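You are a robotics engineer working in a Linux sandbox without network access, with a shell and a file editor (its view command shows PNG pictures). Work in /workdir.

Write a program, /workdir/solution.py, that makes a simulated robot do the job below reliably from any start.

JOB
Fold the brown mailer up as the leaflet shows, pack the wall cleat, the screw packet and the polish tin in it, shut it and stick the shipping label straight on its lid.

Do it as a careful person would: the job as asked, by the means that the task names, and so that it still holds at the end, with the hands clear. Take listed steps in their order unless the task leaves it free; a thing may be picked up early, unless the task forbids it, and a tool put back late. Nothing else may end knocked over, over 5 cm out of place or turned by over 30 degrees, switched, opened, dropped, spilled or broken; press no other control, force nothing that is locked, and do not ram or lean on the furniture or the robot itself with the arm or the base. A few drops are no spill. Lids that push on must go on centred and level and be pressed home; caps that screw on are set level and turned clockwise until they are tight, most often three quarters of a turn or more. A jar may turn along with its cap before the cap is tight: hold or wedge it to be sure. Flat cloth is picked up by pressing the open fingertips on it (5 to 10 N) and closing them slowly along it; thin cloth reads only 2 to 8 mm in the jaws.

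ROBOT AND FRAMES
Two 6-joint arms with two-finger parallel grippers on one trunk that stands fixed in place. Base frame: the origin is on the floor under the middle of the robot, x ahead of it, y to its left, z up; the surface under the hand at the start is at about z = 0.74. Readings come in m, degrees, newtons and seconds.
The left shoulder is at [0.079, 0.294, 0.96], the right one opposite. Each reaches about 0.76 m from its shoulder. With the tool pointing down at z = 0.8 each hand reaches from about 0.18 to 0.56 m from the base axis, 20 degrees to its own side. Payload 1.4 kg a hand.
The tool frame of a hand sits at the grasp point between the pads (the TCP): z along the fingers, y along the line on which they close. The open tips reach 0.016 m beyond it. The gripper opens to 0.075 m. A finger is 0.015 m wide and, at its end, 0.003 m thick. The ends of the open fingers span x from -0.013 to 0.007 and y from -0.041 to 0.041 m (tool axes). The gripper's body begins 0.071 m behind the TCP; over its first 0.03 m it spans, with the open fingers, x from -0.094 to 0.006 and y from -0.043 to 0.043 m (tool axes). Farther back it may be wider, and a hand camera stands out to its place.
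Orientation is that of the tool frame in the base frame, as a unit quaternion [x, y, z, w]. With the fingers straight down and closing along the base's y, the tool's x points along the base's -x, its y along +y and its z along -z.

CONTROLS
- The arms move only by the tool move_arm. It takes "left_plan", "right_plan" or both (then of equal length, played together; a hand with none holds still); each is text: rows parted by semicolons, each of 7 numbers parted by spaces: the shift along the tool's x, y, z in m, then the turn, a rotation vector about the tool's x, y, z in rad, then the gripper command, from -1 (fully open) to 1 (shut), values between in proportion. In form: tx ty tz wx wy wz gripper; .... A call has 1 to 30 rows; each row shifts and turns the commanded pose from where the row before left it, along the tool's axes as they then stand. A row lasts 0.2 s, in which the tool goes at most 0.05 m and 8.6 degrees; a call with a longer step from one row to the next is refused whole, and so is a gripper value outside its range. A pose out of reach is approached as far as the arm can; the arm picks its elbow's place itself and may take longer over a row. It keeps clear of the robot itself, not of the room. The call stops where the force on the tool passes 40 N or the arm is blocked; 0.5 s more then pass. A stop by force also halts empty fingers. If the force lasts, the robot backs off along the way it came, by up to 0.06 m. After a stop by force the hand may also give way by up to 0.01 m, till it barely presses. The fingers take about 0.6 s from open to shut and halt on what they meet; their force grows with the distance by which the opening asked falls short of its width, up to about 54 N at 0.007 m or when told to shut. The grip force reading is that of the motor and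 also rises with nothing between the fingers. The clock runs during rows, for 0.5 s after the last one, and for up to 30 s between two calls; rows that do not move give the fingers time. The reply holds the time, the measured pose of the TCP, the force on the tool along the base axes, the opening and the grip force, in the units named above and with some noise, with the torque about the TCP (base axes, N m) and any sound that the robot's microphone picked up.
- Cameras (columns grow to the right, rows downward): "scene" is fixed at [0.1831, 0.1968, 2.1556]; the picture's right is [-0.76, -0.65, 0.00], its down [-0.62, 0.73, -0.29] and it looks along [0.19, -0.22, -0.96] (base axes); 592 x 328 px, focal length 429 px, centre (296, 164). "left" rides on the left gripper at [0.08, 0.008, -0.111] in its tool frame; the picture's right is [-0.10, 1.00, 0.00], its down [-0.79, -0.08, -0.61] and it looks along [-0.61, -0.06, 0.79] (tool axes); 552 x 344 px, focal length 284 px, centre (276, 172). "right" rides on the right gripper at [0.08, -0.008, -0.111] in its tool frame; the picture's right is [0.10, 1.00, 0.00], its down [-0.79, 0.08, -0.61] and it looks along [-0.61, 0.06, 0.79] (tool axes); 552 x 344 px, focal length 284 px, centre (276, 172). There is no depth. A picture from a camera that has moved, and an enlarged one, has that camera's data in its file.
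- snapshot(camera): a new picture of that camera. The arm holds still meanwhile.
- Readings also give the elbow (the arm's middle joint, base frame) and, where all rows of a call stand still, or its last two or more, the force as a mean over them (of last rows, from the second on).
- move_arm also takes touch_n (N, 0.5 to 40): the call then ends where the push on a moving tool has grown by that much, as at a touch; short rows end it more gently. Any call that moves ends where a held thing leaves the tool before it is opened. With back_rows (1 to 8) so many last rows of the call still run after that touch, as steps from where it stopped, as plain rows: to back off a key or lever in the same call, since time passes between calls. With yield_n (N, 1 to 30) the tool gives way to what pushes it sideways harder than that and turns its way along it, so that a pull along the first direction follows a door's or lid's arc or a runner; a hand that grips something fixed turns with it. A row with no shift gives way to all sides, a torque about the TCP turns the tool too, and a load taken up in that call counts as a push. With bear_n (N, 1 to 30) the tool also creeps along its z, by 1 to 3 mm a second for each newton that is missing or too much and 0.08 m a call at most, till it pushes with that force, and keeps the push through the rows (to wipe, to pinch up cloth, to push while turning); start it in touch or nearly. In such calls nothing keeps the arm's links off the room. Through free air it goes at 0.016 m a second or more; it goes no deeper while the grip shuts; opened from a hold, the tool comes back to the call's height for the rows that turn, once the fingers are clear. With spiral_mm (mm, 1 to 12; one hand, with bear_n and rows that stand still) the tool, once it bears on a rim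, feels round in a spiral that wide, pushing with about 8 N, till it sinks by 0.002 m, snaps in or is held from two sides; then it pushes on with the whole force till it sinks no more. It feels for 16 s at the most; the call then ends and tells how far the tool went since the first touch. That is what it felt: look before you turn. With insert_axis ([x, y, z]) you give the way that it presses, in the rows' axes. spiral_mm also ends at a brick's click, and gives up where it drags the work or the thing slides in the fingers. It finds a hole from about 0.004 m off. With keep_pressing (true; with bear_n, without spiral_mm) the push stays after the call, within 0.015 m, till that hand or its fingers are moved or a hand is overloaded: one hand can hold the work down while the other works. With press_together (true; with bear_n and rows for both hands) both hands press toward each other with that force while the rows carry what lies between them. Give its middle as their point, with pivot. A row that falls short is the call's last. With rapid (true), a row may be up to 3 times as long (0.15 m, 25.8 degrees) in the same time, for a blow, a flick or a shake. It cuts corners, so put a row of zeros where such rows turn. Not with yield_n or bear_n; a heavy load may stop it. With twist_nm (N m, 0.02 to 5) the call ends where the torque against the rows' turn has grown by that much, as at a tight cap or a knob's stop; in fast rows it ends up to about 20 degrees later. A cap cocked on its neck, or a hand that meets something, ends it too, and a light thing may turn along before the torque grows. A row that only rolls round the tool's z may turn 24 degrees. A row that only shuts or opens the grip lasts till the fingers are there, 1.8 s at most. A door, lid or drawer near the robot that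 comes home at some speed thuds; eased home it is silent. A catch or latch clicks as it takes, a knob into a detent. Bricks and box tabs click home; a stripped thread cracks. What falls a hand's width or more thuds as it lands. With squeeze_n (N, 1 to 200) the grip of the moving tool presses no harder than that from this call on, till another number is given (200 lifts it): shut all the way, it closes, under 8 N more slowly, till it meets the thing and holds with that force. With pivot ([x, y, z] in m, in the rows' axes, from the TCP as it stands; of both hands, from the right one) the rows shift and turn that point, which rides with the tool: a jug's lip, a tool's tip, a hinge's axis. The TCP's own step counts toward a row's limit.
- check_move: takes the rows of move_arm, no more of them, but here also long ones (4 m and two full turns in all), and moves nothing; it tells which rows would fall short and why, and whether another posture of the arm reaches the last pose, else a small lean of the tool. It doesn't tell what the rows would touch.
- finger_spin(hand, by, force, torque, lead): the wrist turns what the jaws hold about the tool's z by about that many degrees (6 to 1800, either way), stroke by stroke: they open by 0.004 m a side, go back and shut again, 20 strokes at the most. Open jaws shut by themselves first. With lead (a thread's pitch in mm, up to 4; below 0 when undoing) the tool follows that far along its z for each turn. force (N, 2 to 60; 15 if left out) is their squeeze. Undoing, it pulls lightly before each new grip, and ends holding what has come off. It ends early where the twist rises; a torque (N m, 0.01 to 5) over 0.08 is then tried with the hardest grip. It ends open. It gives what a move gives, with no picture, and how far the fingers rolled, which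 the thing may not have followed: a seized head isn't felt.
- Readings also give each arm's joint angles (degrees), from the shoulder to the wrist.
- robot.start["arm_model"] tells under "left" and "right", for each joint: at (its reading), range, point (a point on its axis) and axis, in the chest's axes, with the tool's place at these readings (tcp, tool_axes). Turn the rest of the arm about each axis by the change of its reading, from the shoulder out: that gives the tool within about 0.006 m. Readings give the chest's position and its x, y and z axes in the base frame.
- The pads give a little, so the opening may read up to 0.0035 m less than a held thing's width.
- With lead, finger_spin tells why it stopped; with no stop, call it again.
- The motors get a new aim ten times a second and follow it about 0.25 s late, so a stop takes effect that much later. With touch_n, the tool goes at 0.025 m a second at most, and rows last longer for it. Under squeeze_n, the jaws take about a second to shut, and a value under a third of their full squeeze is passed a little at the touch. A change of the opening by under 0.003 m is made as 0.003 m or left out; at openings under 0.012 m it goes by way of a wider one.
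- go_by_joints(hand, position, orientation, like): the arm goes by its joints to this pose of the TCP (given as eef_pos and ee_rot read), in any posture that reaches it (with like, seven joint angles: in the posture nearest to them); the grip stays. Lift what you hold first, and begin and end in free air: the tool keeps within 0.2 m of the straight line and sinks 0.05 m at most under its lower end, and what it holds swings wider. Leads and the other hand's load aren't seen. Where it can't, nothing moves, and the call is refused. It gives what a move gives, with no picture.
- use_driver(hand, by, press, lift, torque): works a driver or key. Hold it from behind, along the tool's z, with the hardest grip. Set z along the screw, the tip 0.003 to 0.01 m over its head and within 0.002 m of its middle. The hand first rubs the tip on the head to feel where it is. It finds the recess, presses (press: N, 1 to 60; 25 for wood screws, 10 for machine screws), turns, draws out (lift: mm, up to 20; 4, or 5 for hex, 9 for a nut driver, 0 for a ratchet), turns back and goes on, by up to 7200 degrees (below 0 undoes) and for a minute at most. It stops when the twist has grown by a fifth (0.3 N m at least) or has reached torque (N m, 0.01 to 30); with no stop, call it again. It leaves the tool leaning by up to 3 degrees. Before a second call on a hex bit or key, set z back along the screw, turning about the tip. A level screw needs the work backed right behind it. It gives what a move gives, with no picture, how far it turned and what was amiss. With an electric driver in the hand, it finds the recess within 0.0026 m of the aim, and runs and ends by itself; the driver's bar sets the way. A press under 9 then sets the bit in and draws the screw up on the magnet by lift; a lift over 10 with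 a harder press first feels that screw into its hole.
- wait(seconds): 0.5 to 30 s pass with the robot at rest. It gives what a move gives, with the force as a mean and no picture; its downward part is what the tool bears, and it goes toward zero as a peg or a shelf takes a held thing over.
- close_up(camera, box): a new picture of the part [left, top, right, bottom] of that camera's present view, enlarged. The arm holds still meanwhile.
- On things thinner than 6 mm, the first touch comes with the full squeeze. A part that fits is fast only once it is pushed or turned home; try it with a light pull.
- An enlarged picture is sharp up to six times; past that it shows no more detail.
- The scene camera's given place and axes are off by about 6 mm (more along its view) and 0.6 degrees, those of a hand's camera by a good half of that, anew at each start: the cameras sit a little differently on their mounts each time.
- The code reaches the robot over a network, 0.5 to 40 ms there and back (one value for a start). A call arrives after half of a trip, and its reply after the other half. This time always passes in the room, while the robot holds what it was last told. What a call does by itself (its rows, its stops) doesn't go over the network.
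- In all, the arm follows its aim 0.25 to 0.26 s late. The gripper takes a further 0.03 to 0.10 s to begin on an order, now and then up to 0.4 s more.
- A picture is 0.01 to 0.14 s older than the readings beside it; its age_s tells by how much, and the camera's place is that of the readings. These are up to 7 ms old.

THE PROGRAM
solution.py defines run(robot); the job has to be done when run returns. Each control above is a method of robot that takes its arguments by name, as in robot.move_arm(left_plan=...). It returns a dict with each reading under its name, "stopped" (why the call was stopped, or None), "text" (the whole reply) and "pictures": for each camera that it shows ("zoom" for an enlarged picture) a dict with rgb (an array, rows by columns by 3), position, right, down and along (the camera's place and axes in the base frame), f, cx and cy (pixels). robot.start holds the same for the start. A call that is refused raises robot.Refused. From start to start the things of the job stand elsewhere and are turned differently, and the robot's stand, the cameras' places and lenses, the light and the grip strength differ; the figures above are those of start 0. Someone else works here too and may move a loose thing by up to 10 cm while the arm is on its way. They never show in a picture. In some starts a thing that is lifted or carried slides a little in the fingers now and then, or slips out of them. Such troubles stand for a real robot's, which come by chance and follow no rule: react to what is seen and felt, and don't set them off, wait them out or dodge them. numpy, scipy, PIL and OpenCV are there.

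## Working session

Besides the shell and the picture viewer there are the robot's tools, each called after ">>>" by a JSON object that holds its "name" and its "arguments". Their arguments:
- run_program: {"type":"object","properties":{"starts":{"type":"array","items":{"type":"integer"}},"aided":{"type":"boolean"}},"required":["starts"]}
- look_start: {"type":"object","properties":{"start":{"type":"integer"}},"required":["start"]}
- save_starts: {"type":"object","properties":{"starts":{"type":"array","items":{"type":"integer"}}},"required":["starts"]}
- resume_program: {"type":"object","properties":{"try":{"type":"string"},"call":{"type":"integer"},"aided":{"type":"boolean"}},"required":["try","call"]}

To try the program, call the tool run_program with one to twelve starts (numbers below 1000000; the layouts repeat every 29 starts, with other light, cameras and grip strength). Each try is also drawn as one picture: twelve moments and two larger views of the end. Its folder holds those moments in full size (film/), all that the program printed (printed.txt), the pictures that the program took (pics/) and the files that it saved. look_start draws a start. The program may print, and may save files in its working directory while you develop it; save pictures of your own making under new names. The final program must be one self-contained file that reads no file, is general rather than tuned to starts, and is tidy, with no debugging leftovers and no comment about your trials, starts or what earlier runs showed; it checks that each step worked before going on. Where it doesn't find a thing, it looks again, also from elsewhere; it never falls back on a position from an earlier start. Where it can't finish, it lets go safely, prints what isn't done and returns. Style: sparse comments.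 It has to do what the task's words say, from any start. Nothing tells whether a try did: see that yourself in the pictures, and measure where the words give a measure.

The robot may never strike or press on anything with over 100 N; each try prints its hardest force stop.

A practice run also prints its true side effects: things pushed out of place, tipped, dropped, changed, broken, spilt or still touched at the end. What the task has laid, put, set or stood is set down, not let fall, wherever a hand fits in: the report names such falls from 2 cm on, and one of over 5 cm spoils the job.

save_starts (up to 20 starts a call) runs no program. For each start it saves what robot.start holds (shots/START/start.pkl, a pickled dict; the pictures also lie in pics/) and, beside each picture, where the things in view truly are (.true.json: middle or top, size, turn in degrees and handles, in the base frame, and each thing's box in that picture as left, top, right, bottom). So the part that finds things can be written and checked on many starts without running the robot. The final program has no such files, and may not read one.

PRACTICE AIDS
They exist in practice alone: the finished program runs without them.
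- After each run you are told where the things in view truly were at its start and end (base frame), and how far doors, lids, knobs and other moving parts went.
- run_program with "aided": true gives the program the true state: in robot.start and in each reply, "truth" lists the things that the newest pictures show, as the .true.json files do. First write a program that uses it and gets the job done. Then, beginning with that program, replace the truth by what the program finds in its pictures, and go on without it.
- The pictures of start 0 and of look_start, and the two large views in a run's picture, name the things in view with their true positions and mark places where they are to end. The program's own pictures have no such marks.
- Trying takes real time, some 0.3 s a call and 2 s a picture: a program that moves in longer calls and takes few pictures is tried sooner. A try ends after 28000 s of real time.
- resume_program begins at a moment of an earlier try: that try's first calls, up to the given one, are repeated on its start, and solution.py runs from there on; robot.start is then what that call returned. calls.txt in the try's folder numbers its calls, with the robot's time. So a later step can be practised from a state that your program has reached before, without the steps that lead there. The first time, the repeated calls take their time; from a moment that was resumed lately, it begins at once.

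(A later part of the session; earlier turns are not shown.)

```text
truly, parts that move: brown mailer right outer wall turns from 90 (shut) to 0 (open) degrees: 0 at the start, 0 to 3.4 on the way, 0.3 at the end; brown mailer back wall turns from 90 (shut) to 0 (open) degrees: -0 at the start, -0 to 76.8 on the way, 20.7 at the end; brown mailer right back ear turns from 90 (shut) to 0 (open) degrees: 0 at the start, 0 to 172 on the way, 90.5 at the end; brown mailer right wall top turns from 90 (shut) to 0 (open) degrees: 0 at the start, -0.1 to 0.4 on the way, -0.1 at the end; brown mailer front wall turns from 90 (shut) to 0 (open) degrees: 0 at the start, 0 to 147 on the way, 69.9 at the end; brown mailer right front ear turns from 90 (shut) to 0 (open) degrees: -0 at the start, -27.9 to 0.1 on the way, -9.7 at the end; brown mailer right inner wall turns from 90 (shut) to 0 (open) degrees: 0 at the start, -0.3 to 0 on the way, -0.3 at the end; brown mailer left inner wall turns from 90 (shut) to 0 (open) degrees: 0 at the start, -0.1 to 0 on the way, -0.1 at the end
FAILED fold_front 345 Trouble('the left front ear does not get folded')

start 6: the program ran to its end; ended at 1411 s after 745 calls; force stops 0; side effects: none; picture: runs/087_start6/film.png
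truly, at the start (base frame, m): brown mailer middle [0.439, -0.043, 0.741], turned -123.0 degrees; wall cleat middle [0.388, 0.258, 0.748], turned 148.0 degrees; brown mailer inside top [0.442, -0.045, 0.743], turned -123.0 degrees; screw packet middle [0.686, 0.08, 0.748], turned -4.0 degrees; polish tin middle [0.572, 0.244, 0.748], turned -33.0 degrees; shipping label middle [0.56, -0.459, 0.815], turned -115.0 degrees; brown mailer front wall middle [0.355, 0.011, 0.741], turned to 0.0 degrees (shut 90.0, open 0.0); brown mailer left front ear middle [0.426, 0.119, 0.741], turned to -0.0 degrees (shut 90.0, open 0.0); brown mailer right front ear middle [0.286, -0.099, 0.741], turned to -0.0 degrees (shut 90.0, open 0.0); brown mailer right outer wall middle [0.364, -0.159, 0.741], turned to 0.0 degrees (shut 90.0, open 0.0); brown mailer right wall top middle [0.343, -0.191, 0.741], turned to 0.0 degrees (shut 90.0, open 0.0); brown mailer right inner wall middle [0.323, -0.222, 0.741], turned to 0.0 degrees (shut 90.0, open 0.0); brown mailer left outer wall middle [0.514, 0.073, 0.741], turned to 0.0 degrees (shut 90.0, open 0.0); brown mailer right back ear middle [0.452, -0.205, 0.741], turned to 0.0 degrees (shut 90.0, open 0.0); brown mailer left wall top middle [0.534, 0.105, 0.741], turned to 0.0 degrees (shut 90.0, open 0.0); brown mailer left inner wall middle [0.554, 0.136, 0.741], turned to 0.0 degrees (shut 90.0, open 0.0)
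truly, at the end (base frame, m): brown mailer middle [0.381, 0.0, 0.741], turned -87.0 degrees; shipping label middle [0.39, -0.02, 0.81], turned -86.0 degrees; brown mailer left wall top middle [0.376, 0.1, 0.811], turned to 79.8 degrees (shut 90.0, open 0.0); brown mailer right wall top middle [0.386, -0.1, 0.811], turned to 81.7 degrees (shut 90.0, open 0.0); brown mailer left outer wall middle [0.376, 0.104, 0.776], turned to 89.7 degrees (shut 90.0, open 0.0); brown mailer right outer wall middle [0.386, -0.103, 0.776], turned to 89.7 degrees (shut 90.0, open 0.0); brown mailer left inner wall middle [0.377, 0.097, 0.778], turned to 99.5 degrees (shut 90.0, open 0.0); brown mailer left lid wing middle [0.377, 0.091, 0.782], turned to 92.6 degrees (shut 90.0, open 0.0); brown mailer right inner wall middle [0.386, -0.096, 0.777], turned to 97.7 degrees (shut 90.0, open 0.0); brown mailer right lid wing middle [0.386, -0.09, 0.782], turned to 92.7 degrees (shut 90.0, open 0.0); brown mailer lid middle [0.382, 0.0, 0.808], turned to 91.0 degrees (shut 90.0, open 0.0); brown mailer front wall middle [0.315, -0.003, 0.776], turned to 89.3 degrees (shut 90.0, open 0.0); brown mailer tuck flap middle [0.318, -0.003, 0.775], turned to 88.6 degrees (shut 90.0, open 0.0); label feeder middle [0.59, -0.473, 0.777], turned -115.0 degrees; brown mailer back wall middle [0.446, 0.004, 0.776], turned to 91.0 degrees (shut 90.0, open 0.0); fence lock lever middle [0.69, 0.46, 0.935], turned to -0.0 degrees (shut 0.0, open 75.0)
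truly, parts that move: brown mailer front wall turns from 90 (shut) to 0 (open) degrees: 0 at the start, -0.3 to 146 on the way, 89.3 at the end; brown mailer left front ear turns from 90 (shut) to 0 (open) degrees: -0 at the start, -26.4 to 172 on the way, 89.6 at the end; brown mailer right front ear turns from 90 (shut) to 0 (open) degrees: -0 at the start, -26.4 to 172 on the way, 89.6 at the end; brown mailer right outer wall turns from 90 (shut) to 0 (open) degrees: 0 at the start, 0 to 90.4 on the way, 89.7 at the end; brown mailer right wall top turns from 90 (shut) to 0 (open) degrees: 0 at the start, 0 to 98.1 on the way, 81.7 at the end; brown mailer right inner wall turns from 90 (shut) to 0 (open) degrees: 0 at the start, 0 to 110.6 on the way, 97.7 at the end; brown mailer left outer wall turns from 90 (shut) to 0 (open) degrees: 0 at the start, 0 to 90.4 on the way, 89.7 at the end; brown mailer right back ear turns from 90 (shut) to 0 (open) degrees: 0 at the start, 0 to 172 on the way, 89.6 at the end
DONE 745

start 9: the program ran to its end; ended at 844 s after 453 calls; force stops 0; side effects: none; picture: runs/087_start9/film.png
truly, at the start (base frame, m): brown mailer middle [0.383, -0.011, 0.741], turned -97.0 degrees; wall cleat middle [0.359, 0.33, 0.748], turned -104.0 degrees; brown mailer inside top [0.387, -0.011, 0.743], turned -97.0 degrees; screw packet middle [0.615, 0.358, 0.748], turned 31.0 degrees; polish tin middle [0.493, 0.355, 0.748], turned -54.0 degrees; shipping label middle [0.331, -0.395, 0.815], turned -73.0 degrees; brown mailer right front ear middle [0.269, -0.127, 0.741], turned to -0.0 degrees (shut 90.0, open 0.0); brown mailer right outer wall middle [0.366, -0.148, 0.741], turned to 0.0 degrees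 (shut 90.0, open 0.0); brown mailer front wall middle [0.284, 0.001, 0.741], turned to 0.0 degrees (shut 90.0, open 0.0); brown mailer right wall top middle [0.361, -0.185, 0.741], turned to 0.0 degrees (shut 90.0, open 0.0); brown mailer right inner wall middle [0.357, -0.222, 0.741], turned to 0.0 degrees (shut 90.0, open 0.0); brown mailer right back ear middle [0.465, -0.152, 0.741], turned to 0.0 degrees (shut 90.0, open 0.0); brown mailer back wall middle [0.482, -0.023, 0.741], turned to -0.0 degrees (shut 90.0, open 0.0); brown mailer left front ear middle [0.301, 0.13, 0.741], turned to -0.0 degrees (shut 90.0, open 0.0); brown mailer left outer wall middle [0.4, 0.126, 0.741], turned to 0.0 degrees (shut 90.0, open 0.0); brown mailer right lid wing middle [0.566, -0.153, 0.741], turned to 0.0 degrees (shut 90.0, open 0.0)
truly, at the end (base frame, m): shipping label middle [0.379, -0.029, 0.81], turned -85.0 degrees; label feeder middle [0.363, -0.385, 0.777], turned -73.0 degrees; brown mailer right wall top middle [0.381, -0.103, 0.811], turned to 82.2 degrees (shut 90.0, open 0.0); brown mailer left wall top middle [0.361, 0.096, 0.811], turned to 81.6 degrees (shut 90.0, open 0.0); brown mailer right front ear middle [0.344, -0.107, 0.775], turned to 89.6 degrees (shut 90.0, open 0.0); brown mailer right outer wall middle [0.381, -0.107, 0.776], turned to 89.7 degrees (shut 90.0, open 0.0); brown mailer left outer wall middle [0.361, 0.1, 0.776], turned to 89.7 degrees (shut 90.0, open 0.0); brown mailer right inner wall middle [0.38, -0.099, 0.777], turned to 97.1 degrees (shut 90.0, open 0.0); brown mailer right lid wing middle [0.38, -0.094, 0.782], turned to 92.3 degrees (shut 90.0, open 0.0); brown mailer left inner wall middle [0.362, 0.092, 0.777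], turned to 97.7 degrees (shut 90.0, open 0.0); brown mailer left lid wing middle [0.363, 0.087, 0.782], turned to 92.7 degrees (shut 90.0, open 0.0); brown mailer front wall middle [0.305, -0.01, 0.776], turned to 89.4 degrees (shut 90.0, open 0.0); brown mailer tuck flap middle [0.308, -0.009, 0.775], turned to 88.6 degrees (shut 90.0, open 0.0); brown mailer lid middle [0.371, -0.003, 0.808], turned to 91.1 degrees (shut 90.0, open 0.0); brown mailer back wall middle [0.436, 0.003, 0.776], turned to 91.0 degrees (shut 90.0, open 0.0); fence lock lever middle [0.64, 0.56, 0.935], turned to -0.0 degrees (shut 0.0, open 75.0)
truly, parts that move: brown mailer right front ear turns from 90 (shut) to 0 (open) degrees: -0 at the start, -22.2 to 172 on the way, 89.6 at the end; brown mailer right outer wall turns from 90 (shut) to 0 (open) degrees: 0 at the start, 0 to 90.4 on the way, 89.7 at the end; brown mailer front wall turns from 90 (shut) to 0 (open) degrees: 0 at the start, 0 to 144.5 on the way, 89.4 at the end; brown mailer right wall top turns from 90 (shut) to 0 (open) degrees: 0 at the start, 0 to 98.3 on the way, 82.2 at the end; brown mailer right inner wall turns from 90 (shut) to 0 (open) degrees: 0 at the start, 0 to 109.1 on the way, 97.1 at the end; brown mailer right back ear turns from 90 (shut) to 0 (open) degrees: 0 at the start, 0 to 172 on the way, 89.6 at the end; brown mailer back wall turns from 90 (shut) to 0 (open) degrees: -0 at the start, -0 to 92 on the way, 91 at the end; brown mailer left front ear turns from 90 (shut) to 0 (open) degrees: -0 at the start, -22.2 to 172 on the way, 89.6 at the end
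DONE 453

start 12: the program ran to its end; ended at 793 s after 424 calls; force stops 0; side effects: none; picture: runs/087_start12/film.png
truly, at the start (base frame, m): brown mailer middle [0.356, -0.05, 0.741], turned -82.0 degrees; wall cleat middle [0.343, 0.254, 0.748], turned 101.0 degrees; brown mailer inside top [0.36, -0.049, 0.743], turned -82.0 degrees; screw packet middle [0.514, 0.222, 0.748], turned -135.0 degrees; polish tin middle [0.543, 0.364, 0.748], turned 14.0 degrees; shipping label middle [0.352, -0.382, 0.815], turned -80.0 degrees; brown mailer front wall middle [0.258, -0.064, 0.741], turned to 0.0 degrees (shut 90.0, open 0.0); brown mailer left front ear middle [0.24, 0.064, 0.741], turned to -0.0 degrees (shut 90.0, open 0.0); brown mailer right front ear middle [0.277, -0.192, 0.741], turned to 0.0 degrees (shut 90.0, open 0.0); brown mailer left outer wall middle [0.337, 0.087, 0.741], turned to 0.0 degrees (shut 90.0, open 0.0); brown mailer right outer wall middle [0.376, -0.187, 0.741], turned to 0.0 degrees (shut 90.0, open 0.0); brown mailer back wall middle [0.456, -0.036, 0.741], turned to -0.0 degrees (shut 90.0, open 0.0); brown mailer left wall top middle [0.331, 0.124, 0.741], turned to 0.0 degrees (shut 90.0, open 0.0); brown mailer right wall top middle [0.382, -0.224, 0.741], turned to 0.0 degrees (shut 90.0, open 0.0); brown mailer left back ear middle [0.436, 0.092, 0.741], turned to 0.0 degrees (shut 90.0, open 0.0); brown mailer left inner wall middle [0.326, 0.161, 0.741], turned to 0.0 degrees (shut 90.0, open 0.0)
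truly, at the end (base frame, m): shipping label middle [0.378, -0.016, 0.81], turned -84.0 degrees; label feeder middle [0.385, -0.377, 0.777], turned -80.0 degrees; brown mailer left wall top middle [0.363, 0.104, 0.811], turned to 80.9 degrees (shut 90.0, open 0.0); brown mailer right wall top middle [0.379, -0.096, 0.811], turned to 80.7 degrees (shut 90.0, open 0.0); brown mailer left outer wall middle [0.363, 0.107, 0.776], turned to 89.7 degrees (shut 90.0, open 0.0); brown mailer right front ear middle [0.343, -0.098, 0.775], turned to 89.6 degrees (shut 90.0, open 0.0); brown mailer left inner wall middle [0.363, 0.1, 0.778], turned to 98.4 degrees (shut 90.0, open 0.0); brown mailer left lid wing middle [0.364, 0.095, 0.782], turned to 92.4 degrees (shut 90.0, open 0.0); brown mailer right outer wall middle [0.379, -0.099, 0.776], turned to 89.7 degrees (shut 90.0, open 0.0); brown mailer right inner wall middle [0.379, -0.092, 0.778], turned to 98.7 degrees (shut 90.0, open 0.0); brown mailer right lid wing middle [0.378, -0.086, 0.782], turned to 92.5 degrees (shut 90.0, open 0.0); brown mailer lid middle [0.371, 0.004, 0.808], turned to 90.9 degrees (shut 90.0, open 0.0); brown mailer front wall middle [0.305, -0.001, 0.776], turned to 89.3 degrees (shut 90.0, open 0.0); brown mailer tuck flap middle [0.308, -0.001, 0.775], turned to 88.7 degrees (shut 90.0, open 0.0); brown mailer back wall middle [0.436, 0.009, 0.776], turned to 91.0 degrees (shut 90.0, open 0.0); fence lock lever middle [0.64, 0.56, 0.935], turned to -0.0 degrees (shut 0.0, open 75.0)
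truly, parts that move: brown mailer front wall turns from 90 (shut) to 0 (open) degrees: 0 at the start, 0 to 145.3 on the way, 89.3 at the end; brown mailer left front ear turns from 90 (shut) to 0 (open) degrees: -0 at the start, -24.4 to 172 on the way, 89.6 at the end; brown mailer right front ear turns from 90 (shut) to 0 (open) degrees: 0 at the start, -24.4 to 172 on the way, 89.6 at the end; brown mailer left outer wall turns from 90 (shut) to 0 (open) degrees: 0 at the start, -0.2 to 90.4 on the way, 89.7 at the end; brown mailer right outer wall turns from 90 (shut) to 0 (open) degrees: 0 at the start, 0 to 90.4 on the way, 89.7 at the end; brown mailer back wall turns from 90 (shut) to 0 (open) degrees: -0 at the start, -0 to 92 on the way, 91 at the end; brown mailer left wall top turns from 90 (shut) to 0 (open) degrees: 0 at the start, 0 to 96.5 on the way, 80.9 at the end; brown mailer right wall top turns from 90 (shut) to 0 (open) degrees: 0 at the start, 0 to 98.3 on the way, 80.7 at the end
DONE 424

start 14: the program ran to its end; ended at 1098 s after 623 calls; force stops 0; side effects: kit label is still touched; picture: runs/087_start14/film.png
truly, at the start (base frame, m): brown mailer middle [0.339, 0.052, 0.741], turned -116.0 degrees; wall cleat middle [0.228, 0.311, 0.748], turned -141.0 degrees; brown mailer inside top [0.343, 0.05, 0.743], turned -116.0 degrees; screw packet middle [0.509, 0.37, 0.748], turned -59.0 degrees; polish tin middle [0.509, 0.192, 0.748], turned -177.0 degrees; shipping label middle [0.248, -0.387, 0.815], turned -108.0 degrees; brown mailer right outer wall middle [0.278, -0.072, 0.741], turned to 0.0 degrees (shut 90.0, open 0.0); brown mailer right wall top middle [0.262, -0.106, 0.741], turned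 to 0.0 degrees (shut 90.0, open 0.0); brown mailer right front ear middle [0.193, -0.021, 0.741], turned to -0.0 degrees (shut 90.0, open 0.0); brown mailer right inner wall middle [0.245, -0.14, 0.741], turned to 0.0 degrees (shut 90.0, open 0.0); brown mailer left front ear middle [0.308, 0.211, 0.741], turned to -0.0 degrees (shut 90.0, open 0.0); brown mailer right back ear middle [0.371, -0.108, 0.741], turned to 0.0 degrees (shut 90.0, open 0.0); brown mailer front wall middle [0.25, 0.096, 0.741], turned to 0.0 degrees (shut 90.0, open 0.0); brown mailer left outer wall middle [0.4, 0.175, 0.741], turned to 0.0 degrees (shut 90.0, open 0.0); brown mailer left wall top middle [0.417, 0.209, 0.741], turned to 0.0 degrees (shut 90.0, open 0.0); brown mailer left inner wall middle [0.433, 0.243, 0.741], turned to 0.0 degrees (shut 90.0, open 0.0)
truly, at the end (base frame, m): brown mailer middle [0.425, -0.002, 0.741], turned -73.0 degrees; shipping label middle [0.266, -0.279, 0.927], turned 174.0 degrees; label feeder middle [0.279, -0.398, 0.777], turned -107.0 degrees; brown mailer left wall top middle [0.396, 0.093, 0.811], turned to 81.0 degrees (shut 90.0, open 0.0); brown mailer left outer wall middle [0.395, 0.097, 0.776], turned to 89.7 degrees (shut 90.0, open 0.0); brown mailer right front ear middle [0.42, -0.109, 0.775], turned to 89.6 degrees (shut 90.0, open 0.0); brown mailer left inner wall middle [0.397, 0.09, 0.778], turned to 98.3 degrees (shut 90.0, open 0.0); brown mailer right wall top middle [0.454, -0.098, 0.811], turned to 81.1 degrees (shut 90.0, open 0.0); brown mailer left lid wing middle [0.399, 0.085, 0.782], turned to 92.3 degrees (shut 90.0, open 0.0); brown mailer right outer wall middle [0.455, -0.101, 0.776], turned to 89.7 degrees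 (shut 90.0, open 0.0); brown mailer right inner wall middle [0.453, -0.095, 0.778], turned to 98.3 degrees (shut 90.0, open 0.0); brown mailer right lid wing middle [0.452, -0.089, 0.782], turned to 92.0 degrees (shut 90.0, open 0.0); fence lock lever middle [0.54, 0.56, 0.935], turned to -0.0 degrees (shut 0.0, open 75.0); brown mailer front wall middle [0.362, -0.022, 0.776], turned to 89.4 degrees (shut 90.0, open 0.0); brown mailer tuck flap middle [0.365, -0.021, 0.775], turned to 88.6 degrees (shut 90.0, open 0.0); brown mailer lid middle [0.425, -0.002, 0.808], turned to 91.1 degrees (shut 90.0, open 0.0)
truly, parts that move: brown mailer right outer wall turns from 90 (shut) to 0 (open) degrees: 0 at the start, 0 to 90.4 on the way, 89.7 at the end; brown mailer right wall top turns from 90 (shut) to 0 (open) degrees: 0 at the start, 0 to 98.1 on the way, 81.1 at the end; brown mailer right front ear turns from 90 (shut) to 0 (open) degrees: -0 at the start, -33.9 to 172 on the way, 89.6 at the end; brown mailer right inner wall turns from 90 (shut) to 0 (open) degrees: 0 at the start, 0 to 109.3 on the way, 98.3 at the end; brown mailer left front ear turns from 90 (shut) to 0 (open) degrees: -0 at the start, -33.9 to 172 on the way, 89.6 at the end; brown mailer right back ear turns from 90 (shut) to 0 (open) degrees: 0 at the start, 0 to 172 on the way, 89.6 at the end; brown mailer front wall turns from 90 (shut) to 0 (open) degrees: 0 at the start, 0 to 148.5 on the way, 89.4 at the end; brown mailer left outer wall turns from 90 (shut) to 0 (open) degrees: 0 at the start, -0.2 to 90.4 on the way, 89.7 at the end
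FAILED label 620 Trouble('the label does not lie straight on the lid')

start 17: the program ran to its end; ended at 662 s after 373 calls; force stops 0; side effects: none; picture: runs/087_start17/film.png
truly, at the start (base frame, m): brown mailer middle [0.441, -0.206, 0.741], turned -98.0 degrees; wall cleat middle [0.414, 0.129, 0.748], turned 72.0 degrees; brown mailer inside top [0.445, -0.207, 0.743], turned -98.0 degrees; screw packet middle [0.63, -0.005, 0.748], turned -118.0 degrees; polish tin middle [0.658, 0.185, 0.748], turned -47.0 degrees; shipping label middle [0.451, -0.588, 0.815], turned -101.0 degrees; brown mailer right front ear middle [0.325, -0.321, 0.741], turned to -0.0 degrees (shut 90.0, open 0.0); brown mailer right inner wall middle [0.411, -0.417, 0.741], turned to 0.0 degrees (shut 90.0, open 0.0); brown mailer right wall top middle [0.416, -0.381, 0.741], turned to 0.0 degrees (shut 90.0, open 0.0); label feeder middle [0.483, -0.594, 0.777], turned -101.0 degrees; brown mailer right outer wall middle [0.421, -0.343, 0.741], turned to 0.0 degrees (shut 90.0, open 0.0); fence lock lever middle [0.69, 0.36, 0.935], turned to -0.0 degrees (shut 0.0, open 75.0); brown mailer front wall middle [0.342, -0.192, 0.741], turned to 0.0 degrees (shut 90.0, open 0.0); brown mailer right back ear middle [0.52, -0.349, 0.741], turned to 0.0 degrees (shut 90.0, open 0.0)
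truly, at the end (base frame, m): brown mailer middle [0.385, -0.106, 0.741], turned -73.0 degrees; wall cleat middle [0.382, 0.202, 0.748], turned 90.0 degrees; brown mailer inside top [0.389, -0.105, 0.743], turned -73.0 degrees; screw packet middle [0.531, 0.122, 0.748], turned -91.0 degrees; polish tin middle [0.49, 0.192, 0.748], turned -48.0 degrees; shipping label middle [0.451, -0.588, 0.815], turned -101.0 degrees; brown mailer right front ear middle [0.375, -0.211, 0.777], turned to 94.6 degrees (shut 90.0, open 0.0); brown mailer front wall middle [0.319, -0.126, 0.776], turned to 84.4 degrees (shut 90.0, open 0.0); brown mailer right wall top middle [0.435, -0.275, 0.742], turned to 0.1 degrees (shut 90.0, open 0.0); brown mailer right outer wall middle [0.424, -0.238, 0.742], turned to 0.1 degrees (shut 90.0, open 0.0); brown mailer right inner wall middle [0.446, -0.31, 0.742], turned to -0.0 degrees (shut 90.0, open 0.0); brown mailer right back ear middle [0.482, -0.181, 0.786], turned to 91.4 degrees (shut 90.0, open 0.0); brown mailer left inner wall middle [0.338, 0.051, 0.803], turned to 53.0 degrees (shut 90.0, open 0.0); brown mailer left wall top middle [0.336, 0.057, 0.767], turned to 31.2 degrees (shut 90.0, open 0.0); brown mailer left front ear middle [0.319, -0.022, 0.777], turned to 89.7 degrees (shut 90.0, open 0.0); brown mailer right lid wing middle [0.579, -0.171, 0.829], turned to 0.1 degrees (shut 90.0, open 0.0)
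truly, parts that move: brown mailer right front ear turns from 90 (shut) to 0 (open) degrees: -0 at the start, -20.9 to 172 on the way, 94.6 at the end; brown mailer right inner wall turns from 90 (shut) to 0 (open) degrees: 0 at the start, 0 to 0.1 on the way, -0 at the end; brown mailer right wall top turns from 90 (shut) to 0 (open) degrees: 0 at the start, 0 to 0.2 on the way, 0.1 at the end; brown mailer right outer wall turns from 90 (shut) to 0 (open) degrees: 0 at the start, 0 to 7.8 on the way, 0.1 at the end; fence lock lever turns from 0 (shut) to 75 (open) degrees: -0 at the start, -0 to -0 on the way, -0 at the end; brown mailer front wall turns from 90 (shut) to 0 (open) degrees: 0 at the start, 0 to 144 on the way, 84.4 at the end; brown mailer right back ear turns from 90 (shut) to 0 (open) degrees: 0 at the start, 0 to 172 on the way, 91.4 at the end; brown mailer left front ear turns from 90 (shut) to 0 (open) degrees: -0 at the start, -20.9 to 172 on the way, 89.7 at the end
FAILED fold_sides 370 Trouble('the side walls do not get rolled in')

start 20: the program ran to its end; ended at 760 s after 506 calls; force stops 1, the hardest at 44 N; side effects: none; picture: runs/087_start20/film.png
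truly, at the start (base frame, m): brown mailer middle [0.321, -0.055, 0.741], turned -95.0 degrees; wall cleat middle [0.297, 0.3, 0.748], turned -31.0 degrees; brown mailer inside top [0.325, -0.056, 0.743], turned -95.0 degrees; screw packet middle [0.604, 0.186, 0.748], turned -148.0 degrees; polish tin middle [0.421, 0.269, 0.748], turned 176.0 degrees; shipping label middle [0.31, -0.445, 0.815], turned -61.0 degrees; brown mailer left inner wall middle [0.339, 0.157, 0.741], turned to 0.0 degrees (shut 90.0, open 0.0); brown mailer left wall top middle [0.336, 0.12, 0.741], turned to 0.0 degrees (shut 90.0, open 0.0); brown mailer left outer wall middle [0.333, 0.082, 0.741], turned to 0.0 degrees (shut 90.0, open 0.0); brown mailer left back ear middle [0.43, 0.065, 0.741], turned to 0.0 degrees (shut 90.0, open 0.0); brown mailer right outer wall middle [0.309, -0.193, 0.741], turned to 0.0 degrees (shut 90.0, open 0.0); brown mailer back wall middle [0.421, -0.064, 0.741], turned to -0.0 degrees (shut 90.0, open 0.0); brown mailer left front ear middle [0.234, 0.082, 0.741], turned to -0.0 degrees (shut 90.0, open 0.0); brown mailer front wall middle [0.221, -0.047, 0.741], turned to 0.0 degrees (shut 90.0, open 0.0); brown mailer right back ear middle [0.408, -0.193, 0.741], turned to 0.0 degrees (shut 90.0, open 0.0); brown mailer right wall top middle [0.305, -0.231, 0.741], turned to 0.0 degrees (shut 90.0, open 0.0)
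truly, at the end (base frame, m): brown mailer middle [0.371, -0.032, 0.741], turned -71.0 degrees; wall cleat middle [0.287, 0.384, 0.748], turned -91.0 degrees; brown mailer inside top [0.375, -0.031, 0.743], turned -71.0 degrees; screw packet middle [0.44, 0.341, 0.748], turned -91.0 degrees; polish tin middle [0.251, 0.282, 0.748], turned -139.0 degrees; shipping label middle [0.31, -0.445, 0.815], turned -61.0 degrees; label feeder middle [0.339, -0.429, 0.777], turned -61.0 degrees; brown mailer left lid wing middle [0.398, 0.101, 0.875], turned to 0.1 degrees (shut 90.0, open 0.0); brown mailer right wall top middle [0.403, -0.127, 0.811], turned to 80.8 degrees (shut 90.0, open 0.0); brown mailer right front ear middle [0.369, -0.139, 0.775], turned to 89.6 degrees (shut 90.0, open 0.0); brown mailer right lid wing middle [0.474, -0.122, 0.875], turned to 0.1 degrees (shut 90.0, open 0.0); brown mailer right outer wall middle [0.404, -0.13, 0.776], turned to 89.7 degrees (shut 90.0, open 0.0); brown mailer right inner wall middle [0.402, -0.124, 0.778], turned to 98.5 degrees (shut 90.0, open 0.0); brown mailer left wall top middle [0.339, 0.063, 0.811], turned to 79.6 degrees (shut 90.0, open 0.0); brown mailer left outer wall middle [0.338, 0.066, 0.776], turned to 89.7 degrees (shut 90.0, open 0.0); brown mailer left inner wall middle [0.34, 0.059, 0.778], turned to 99.7 degrees (shut 90.0, open 0.0)
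truly, parts that move: brown mailer left inner wall turns from 90 (shut) to 0 (open) degrees: 0 at the start, 0 to 109.8 on the way, 99.7 at the end; brown mailer left wall top turns from 90 (shut) to 0 (open) degrees: 0 at the start, 0 to 97.9 on the way, 79.6 at the end; brown mailer left outer wall turns from 90 (shut) to 0 (open) degrees: 0 at the start, -0.1 to 90.4 on the way, 89.7 at the end; brown mailer left back ear turns from 90 (shut) to 0 (open) degrees: 0 at the start, 0 to 172 on the way, 89.6 at the end; brown mailer right outer wall turns from 90 (shut) to 0 (open) degrees: 0 at the start, 0 to 90.4 on the way, 89.7 at the end; brown mailer back wall turns from 90 (shut) to 0 (open) degrees: -0 at the start, -0 to 92 on the way, 88.8 at the end; brown mailer left front ear turns from 90 (shut) to 0 (open) degrees: -0 at the start, -40.5 to 172 on the way, 89.6 at the end; brown mailer front wall turns from 90 (shut) to 0 (open) degrees: 0 at the start, 0 to 150 on the way, 88.8 at the end
FAILED pack 503 Trouble('the wall cleat does not get into the box')

start 23: the program ran to its end; ended at 758 s after 441 calls; force stops 0; side effects: none; picture: runs/087_start23/film.png
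truly, at the start (base frame, m): brown mailer middle [0.253, 0.017, 0.741], turned -80.0 degrees; wall cleat middle [0.333, 0.404, 0.748], turned 107.0 degrees; brown mailer inside top [0.257, 0.018, 0.743], turned -80.0 degrees; screw packet middle [0.462, 0.283, 0.748], turned 176.0 degrees; polish tin middle [0.376, 0.279, 0.748], turned 37.0 degrees; shipping label middle [0.263, -0.363, 0.815], turned -118.0 degrees; brown mailer right outer wall middle [0.277, -0.119, 0.741], turned to 0.0 degrees (shut 90.0, open 0.0); brown mailer back wall middle [0.352, 0.035, 0.741], turned to -0.0 degrees (shut 90.0, open 0.0); brown mailer right back ear middle [0.373, -0.093, 0.741], turned to 0.0 degrees (shut 90.0, open 0.0); brown mailer left back ear middle [0.327, 0.162, 0.741], turned to 0.0 degrees (shut 90.0, open 0.0); brown mailer front wall middle [0.155, 0.0, 0.741], turned to 0.0 degrees (shut 90.0, open 0.0); brown mailer right wall top middle [0.284, -0.156, 0.741], turned to 0.0 degrees (shut 90.0, open 0.0); brown mailer right front ear middle [0.179, -0.128, 0.741], turned to -0.0 degrees (shut 90.0, open 0.0); brown mailer left inner wall middle [0.216, 0.227, 0.741], turned to 0.0 degrees (shut 90.0, open 0.0); brown mailer left lid wing middle [0.429, 0.168, 0.741], turned to 0.0 degrees (shut 90.0, open 0.0); brown mailer left wall top middle [0.222, 0.19, 0.741], turned to 0.0 degrees (shut 90.0, open 0.0)
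truly, at the end (base frame, m): brown mailer middle [0.385, 0.059, 0.807], turned -105.0 degrees; wall cleat middle [0.407, 0.398, 0.748], turned 105.0 degrees; brown mailer inside top [0.387, 0.058, 0.803], turned -105.0 degrees; screw packet middle [0.286, 0.406, 0.748], turned -89.0 degrees; polish tin middle [0.287, 0.315, 0.748], turned 141.0 degrees; shipping label middle [0.263, -0.363, 0.815], turned -118.0 degrees; label feeder middle [0.292, -0.378, 0.777], turned -118.0 degrees; brown mailer right inner wall middle [0.328, -0.147, 0.807], turned to -0.0 degrees (shut 90.0, open 0.0); brown mailer right wall top middle [0.338, -0.111, 0.807], turned to -0.0 degrees (shut 90.0, open 0.0); brown mailer left outer wall middle [0.446, 0.149, 0.81], turned to 89.7 degrees (shut 90.0, open 0.0); brown mailer left inner wall middle [0.446, 0.142, 0.811], turned to 102.3 degrees (shut 90.0, open 0.0); brown mailer right outer wall middle [0.348, -0.074, 0.807], turned to 0.2 degrees (shut 90.0, open 0.0); brown mailer front wall middle [0.41, 0.052, 0.879], turned to 84.9 degrees (shut 90.0, open 0.0); brown mailer right front ear middle [0.388, -0.046, 0.849], turned to 89.9 degrees (shut 90.0, open 0.0); fence lock lever middle [0.54, 0.56, 0.935], turned to -0.0 degrees (shut 0.0, open 75.0); brown mailer right back ear middle [0.397, -0.05, 0.771], turned to 87.6 degrees (shut 90.0, open 0.0)
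truly, parts that move: brown mailer right outer wall turns from 90 (shut) to 0 (open) degrees: 0 at the start, 0 to 7.7 on the way, 0.2 at the end; brown mailer back wall turns from 90 (shut) to 0 (open) degrees: -0 at the start, -0 to 92 on the way, 83.7 at the end; brown mailer right back ear turns from 90 (shut) to 0 (open) degrees: 0 at the start, 0 to 172 on the way, 87.6 at the end; brown mailer left back ear turns from 90 (shut) to 0 (open) degrees: 0 at the start, 0 to 172 on the way, 89.6 at the end; brown mailer front wall turns from 90 (shut) to 0 (open) degrees: 0 at the start, 0 to 147.5 on the way, 84.9 at the end; brown mailer right wall top turns from 90 (shut) to 0 (open) degrees: 0 at the start, 0 to 0 on the way, -0 at the end; brown mailer right front ear turns from 90 (shut) to 0 (open) degrees: -0 at the start, -29.6 to 172 on the way, 89.9 at the end; brown mailer left inner wall turns from 90 (shut) to 0 (open) degrees: 0 at the start, 0 to 111 on the way, 102.3 at the end
FAILED fold_sides 438 Trouble('the side walls do not get rolled in')

start 25: the program ran to its end; ended at 964 s after 515 calls; force stops 0; side effects: none; picture: runs/087_start25/film.png
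truly, at the start (base frame, m): brown mailer middle [0.318, -0.039, 0.741], turned -90.0 degrees; wall cleat middle [0.315, 0.283, 0.748], turned -87.0 degrees; brown mailer inside top [0.322, -0.039, 0.743], turned -90.0 degrees; screw packet middle [0.588, 0.171, 0.748], turned -44.0 degrees; polish tin middle [0.448, 0.265, 0.748], turned -99.0 degrees; shipping label middle [0.281, -0.387, 0.815], turned -102.0 degrees; brown mailer left inner wall middle [0.319, 0.175, 0.741], turned to 0.0 degrees (shut 90.0, open 0.0); brown mailer left wall top middle [0.319, 0.137, 0.741], turned to 0.0 degrees (shut 90.0, open 0.0); brown mailer right outer wall middle [0.317, -0.177, 0.741], turned to 0.0 degrees (shut 90.0, open 0.0); brown mailer left outer wall middle [0.319, 0.099, 0.741], turned to 0.0 degrees (shut 90.0, open 0.0); brown mailer back wall middle [0.418, -0.039, 0.741], turned to -0.0 degrees (shut 90.0, open 0.0); brown mailer right wall top middle [0.317, -0.214, 0.741], turned to 0.0 degrees (shut 90.0, open 0.0); brown mailer front wall middle [0.218, -0.038, 0.741], turned to 0.0 degrees (shut 90.0, open 0.0); brown mailer right back ear middle [0.416, -0.169, 0.741], turned to 0.0 degrees (shut 90.0, open 0.0); brown mailer right front ear middle [0.219, -0.168, 0.741], turned to -0.0 degrees (shut 90.0, open 0.0); brown mailer left back ear middle [0.417, 0.09, 0.741], turned to 0.0 degrees (shut 90.0, open 0.0)
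truly, at the end (base frame, m): brown mailer middle [0.375, -0.005, 0.741], turned -86.0 degrees; shipping label middle [0.381, -0.025, 0.81], turned -86.0 degrees; label feeder middle [0.313, -0.394, 0.777], turned -102.0 degrees; brown mailer right wall top middle [0.381, -0.105, 0.811], turned to 81.7 degrees (shut 90.0, open 0.0); brown mailer left wall top middle [0.369, 0.095, 0.811], turned to 80.7 degrees (shut 90.0, open 0.0); brown mailer left front ear middle [0.333, 0.092, 0.775], turned to 89.6 degrees (shut 90.0, open 0.0); brown mailer right outer wall middle [0.381, -0.109, 0.776], turned to 89.7 degrees (shut 90.0, open 0.0); brown mailer left outer wall middle [0.369, 0.098, 0.776], turned to 89.7 degrees (shut 90.0, open 0.0); brown mailer right inner wall middle [0.381, -0.101, 0.777], turned to 97.7 degrees (shut 90.0, open 0.0); brown mailer right lid wing middle [0.381, -0.096, 0.782], turned to 92.4 degrees (shut 90.0, open 0.0); brown mailer left inner wall middle [0.369, 0.091, 0.778], turned to 98.6 degrees (shut 90.0, open 0.0); brown mailer left lid wing middle [0.37, 0.086, 0.782], turned to 91.9 degrees (shut 90.0, open 0.0); fence lock lever middle [0.59, 0.51, 0.935], turned to -0.0 degrees (shut 0.0, open 75.0); brown mailer lid middle [0.375, -0.005, 0.808], turned to 91.1 degrees (shut 90.0, open 0.0); brown mailer front wall middle [0.309, -0.009, 0.776], turned to 89.4 degrees (shut 90.0, open 0.0); brown mailer tuck flap middle [0.312, -0.009, 0.775], turned to 88.6 degrees (shut 90.0, open 0.0)
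truly, parts that move: brown mailer left inner wall turns from 90 (shut) to 0 (open) degrees: 0 at the start, 0 to 110.3 on the way, 98.6 at the end; brown mailer left wall top turns from 90 (shut) to 0 (open) degrees: 0 at the start, 0 to 97.8 on the way, 80.7 at the end; brown mailer right outer wall turns from 90 (shut) to 0 (open) degrees: 0 at the start, 0 to 90.4 on the way, 89.7 at the end; brown mailer left outer wall turns from 90 (shut) to 0 (open) degrees: 0 at the start, -0.4 to 90.4 on the way, 89.7 at the end; brown mailer back wall turns from 90 (shut) to 0 (open) degrees: -0 at the start, -0 to 92 on the way, 91 at the end; brown mailer right wall top turns from 90 (shut) to 0 (open) degrees: 0 at the start, 0 to 98.2 on the way, 81.7 at the end; brown mailer front wall turns from 90 (shut) to 0 (open) degrees: 0 at the start, 0 to 147.2 on the way, 89.4 at the end; brown mailer right back ear turns from 90 (shut) to 0 (open) degrees: 0 at the start, 0 to 172 on the way, 89.6 at the end
DONE 515

start 28: the program ran to its end; ended at 1078 s after 593 calls; force stops 0; side effects: none; picture: runs/087_start28/film.png
truly, at the start (base frame, m): brown mailer middle [0.382, 0.006, 0.741], turned -74.0 degrees; wall cleat middle [0.486, 0.312, 0.748], turned -18.0 degrees; brown mailer inside top [0.386, 0.007, 0.743], turned -74.0 degrees; screw packet middle [0.605, 0.293, 0.748], turned 67.0 degrees; polish tin middle [0.361, 0.347, 0.748], turned 170.0 degrees; shipping label middle [0.484, -0.352, 0.815], turned -58.0 degrees; brown mailer right front ear middle [0.322, -0.145, 0.741], turned to -0.0 degrees (shut 90.0, open 0.0); brown mailer front wall middle [0.286, -0.02, 0.741], turned to 0.0 degrees (shut 90.0, open 0.0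); brown mailer right outer wall middle [0.419, -0.127, 0.741], turned to 0.0 degrees (shut 90.0, open 0.0); brown mailer right wall top middle [0.429, -0.163, 0.741], turned to 0.0 degrees (shut 90.0, open 0.0); brown mailer right inner wall middle [0.439, -0.199, 0.741], turned to 0.0 degrees (shut 90.0, open 0.0); brown mailer right back ear middle [0.512, -0.092, 0.741], turned to 0.0 degrees (shut 90.0, open 0.0); brown mailer back wall middle [0.478, 0.033, 0.741], turned to -0.0 degrees (shut 90.0, open 0.0); brown mailer left front ear middle [0.252, 0.104, 0.741], turned to -0.0 degrees (shut 90.0, open 0.0); brown mailer left outer wall middle [0.345, 0.139, 0.741], turned to 0.0 degrees (shut 90.0, open 0.0); brown mailer left wall top middle [0.335, 0.176, 0.741], turned to 0.0 degrees (shut 90.0, open 0.0)
truly, at the end (base frame, m): shipping label middle [0.425, -0.008, 0.81], turned -71.0 degrees; brown mailer left wall top middle [0.378, 0.101, 0.811], turned to 78.8 degrees (shut 90.0, open 0.0); brown mailer left outer wall middle [0.377, 0.104, 0.776], turned to 89.7 degrees (shut 90.0, open 0.0); brown mailer left front ear middle [0.344, 0.088, 0.775], turned to 89.6 degrees (shut 90.0, open 0.0); brown mailer left inner wall middle [0.38, 0.098, 0.778], turned to 100.5 degrees (shut 90.0, open 0.0); label feeder middle [0.512, -0.335, 0.777], turned -58.0 degrees; brown mailer left lid wing middle [0.382, 0.093, 0.782], turned to 92.5 degrees (shut 90.0, open 0.0); brown mailer right front ear middle [0.415, -0.099, 0.775], turned to 89.6 degrees (shut 90.0, open 0.0); brown mailer right wall top middle [0.449, -0.086, 0.811], turned to 80.5 degrees (shut 90.0, open 0.0); brown mailer right outer wall middle [0.45, -0.089, 0.776], turned to 89.7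 degrees (shut 90.0, open 0.0); brown mailer right inner wall middle [0.448, -0.083, 0.778], turned to 98.8 degrees (shut 90.0, open 0.0); brown mailer right lid wing middle [0.446, -0.077, 0.782], turned to 92.8 degrees (shut 90.0, open 0.0); brown mailer front wall middle [0.352, -0.016, 0.776], turned to 89.3 degrees (shut 90.0, open 0.0); brown mailer tuck flap middle [0.355, -0.015, 0.775], turned to 88.8 degrees (shut 90.0, open 0.0); brown mailer lid middle [0.414, 0.008, 0.808], turned to 90.9 degrees (shut 90.0, open 0.0); brown mailer back wall middle [0.474, 0.031, 0.776], turned to 91.0 degrees (shut 90.0, open 0.0)
truly, parts that move: brown mailer right front ear turns from 90 (shut) to 0 (open) degrees: -0 at the start, -16.4 to 172 on the way, 89.6 at the end; brown mailer front wall turns from 90 (shut) to 0 (open) degrees: 0 at the start, 0 to 142.5 on the way, 89.3 at the end; brown mailer right outer wall turns from 90 (shut) to 0 (open) degrees: 0 at the start, 0 to 90.4 on the way, 89.7 at the end; brown mailer right wall top turns from 90 (shut) to 0 (open) degrees: 0 at the start, 0 to 98.1 on the way, 80.5 at the end; brown mailer right inner wall turns from 90 (shut) to 0 (open) degrees: 0 at the start, 0 to 110.8 on the way, 98.8 at the end; brown mailer right back ear turns from 90 (shut) to 0 (open) degrees: 0 at the start, 0 to 172 on the way, 89.6 at the end; brown mailer back wall turns from 90 (shut) to 0 (open) degrees: -0 at the start, -0 to 92.1 on the way, 91 at the end; brown mailer left front ear turns from 90 (shut) to 0 (open) degrees: -0 at the start, -16.4 to 172 on the way, 89.6 at the end
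DONE 593
```

```bash
cd /workdir; cat tools/show.sh; sed -n '/^CK 3/,$p' runs/087_start4/log.txt | cut -c1-220 | grep -v 'File\|\^\^' | head -90
```

```text
#!/bin/bash
# show.sh run [grep pattern]
grep -v '^ *File\|^    \|\^^\|sight \|^Traceback' runs/$1*/log.txt | grep -E "${2:-.}" | cut -c1-${3:-210}
CK 3 198 t 274.1
[209] shove 5 5 [-0.9  0.5 -1.2] [-1.8 -0.9 11.6] 27 [ 2.2 -0.4 -2.2] [-4.  -3.1 -0.9] [-2.6 -1.7  9.1] 27 [-3.   0.9  3. ]
[210]   end [13.3 -3.3  1.1] [-3.4  1.1  2.3] [18.3  0.5  3. ] [-2.7 -2.   1.5] [378.   10.5] -90.0
[214] seen [363.7  10.2] -91.0 0.70 | (363 10 -91 0) 
  [217] STOPPED stopped in row 7 (right hand): the force on the tool passed its limit at 41 N (the readings are from after the stop); the commanded pose is now the measured one
Looking again, as stopped in row 7 (right hand): the force on the tool passed its limit at 41 N (the readings are from after the stop); the commanded pose is now the measured one
[225]   held l [42.4 38.   1.4] [ 2.5  2.4 23.6] w0.0 
[228]   down r [  26.7 -115.1    8.3] [-2.1 -1.4 20.8] w59.5 
[229] beyond -3.5 3.6 [-12.6  -3.3  16. ]
[230]   down r [  26.5 -112.8    8.7] [-1.4  1.  15.5] w59.5 
[231] beyond -2.2 -3.7 [-10.1  -3.1  11.4]
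[232]   edge r [ 16.8 -78.8  31.6] [-1.1  0.4 -2.4] w59.5 
[233]   lifted r [ 20.7 -57.   69. ] [-1.3 -2.6  0.4] w35.5 
[235]   out r [  30.8 -111.1   11.5] [-0.5  0.1  2.4] w59.5 
[236]   swept r [34.5 -8.8 34.5] [-1.4 -0.7  0.6] w33.6 
[237]   set r [34.5 -8.6 34.5] [-0.7 -0.   0.7] w33.6 
[238]   free r [ 26.6 -52.1  98. ] [ 0.5 -0.4 -2.3] w33.6 
[240] seen [364.9   9.9] -90.5 0.69 front=-0 | (364 10 -90 0) Lbe=89
[249] shove 3 3 [-0.3  2.3 -1.2] [-0.8  0.7  7.1] 27 [-0.5 -1.7  1.4] [-2.1 -1.  -0.9] [-2.5 -0.4  8.1] 27 [ 2.  -1.4 -0.1]
[250]   end [15.6  0.5  1.6] [-3.1  1.3  1.6] [ 6.5  2.6 -0.2] [-4.7 -2.   6.9] [378.   10.5] -90.0
[254] seen [380.2  12.6] -89.3 0.68 | (379 13 -89 0) 
[259]   held r [ 65.5 -86.4   3.9] [-3.6 -2.9 18.8] w0.0 
[263]   tilt58 l [101.7 -10.8 154.2] [ 5.6 -0.6 -2. ] w2.2 
[265]   tilt30 l [103.4  44.4 113.5] [-6.   3.  -1.5] w2.2 
[267]   tilt0 l [101.4  80.4  49.7] [-5.6  3.   0.9] w2.2 
[271] seen [388.4  10.8] -88.3 0.68 front=28 back=27 | (387 11 -88 0) 
[275]   held l [41.3 38.3  0.8] [ 1.6  1.5 24.1] w0.0 
[277]   out r [  29.5 -115.1   10.5] [-0.6  0.8  2. ] w60.2 
[278]   swept r [ 32.3 -14.6  37.2] [-12.4  -1.9  16.3] w34.1 
[279]   set r [ 31.8 -13.7  36.2] [-9.1 -0.5 12.7] w34.1 
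[280]   free r [ 26.5 -51.7  97.6] [ 1.2  0.5 -2. ] w34.1 
[282] seen [388.7  10.6] -88.1 0.61 front=86 | (387 11 -88 0) Lfe=-13 Rfe=-13
[285]   held r [ 52.6 -60.6   1.3] [ 1.2 -1.7 20.4] w0.0 
[287]   behind l [154.7 -97.7  37.2] [-0.8 -1.3  2.9] w19.9 
[288]   90 l [115.5 -46.7  39.3] [-1.2  2.5  2.4] w51.8 
[289]   150 l [118.5 -64.2  40.2] [-2.2 17.9 26.7] w20.4 
[290]   shut l [119.1 -72.9  39.9] [-0.6 15.8 27.1] w0.0 
Looking again, as the left hand has not got the front ear flat on its wall
[297] seen [381.6   7. ] -88.9 0.47 | (383 6 -88 0) Lfe=52 Rfe=-13
[300]   held r [ 51.9 -60.    1.6] [ 1.3 -1.3 20.1] w0.0 
[302]   behind l [152.2 -96.8  37.7] [ 0.9 -0.1  2. ] w20.2 
[303]   90 l [117.9 -46.6  39.2] [-2.8  5.9  2.1] w52.3 
  [304] STOPPED stopped in row 6 (right hand): the force on the tool passed its limit at 40 N (the readings are from after the stop); the commanded pose is now the measured one
Looking again, as stopped in row 6 (right hand): the force on the tool passed its limit at 40 N (the readings are from after the stop); the commanded pose is now the measured one
[312] seen [375.1  -4.3] -87.8 0.66 | (374 -4 -88 0) Lfe=47 Rfe=-13
[316]   held r [ 53.9 -61.1   1.7] [ 0.  -1.  16.4] w0.0 
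[318]   behind l [151.3 -99.6  37.9] [0.3 0.1 2.6] w19.7 
[319]   90 l [113.5 -48.   42. ] [-2.9  3.5  2.3] w51.6 
[320]   150 l [117.1 -67.5  40.5] [-2.5 18.5 25.1] w20.2 
[321]   shut l [118.5 -80.4  38.8] [-1.9 14.2 19.2] w0.0 
Looking again, as the left hand has not got the front ear flat on its wall
[328] seen [372.5  -7. ] -88.3 0.45 | (372 -7 -88 0) Lfe=69 Rfe=-13
[333]   held r [ 52.5 -60.8   1.2] [ 1.3  0.7 19.2] w0.0 
[335]   behind l [ 151.6 -100.9   38.6] [-0.8  1.3  1.6] w19.7 
[336]   90 l [114.4 -50.1  42. ] [-2.6  4.6  1.5] w51.6 
[337]   150 l [114.1 -84.5  36.1] [-6.4 14.2 10.1] w20.4 
[338]   shut l [113.7 -96.6  36.4] [-3.2  9.8 10.6] w0.0 
Looking again, as the left hand has not got the front ear flat on its wall
[345] seen [369.9  -9.4] -87.9 0.45 | (369 -10 -88 0) Lfe=69 Rfe=-10
Traceback (most recent call last):
<run_path>.Trouble: the left front ear does not get folded

(369 -10 -88 0) Lfe=69 Rfe=-10
```

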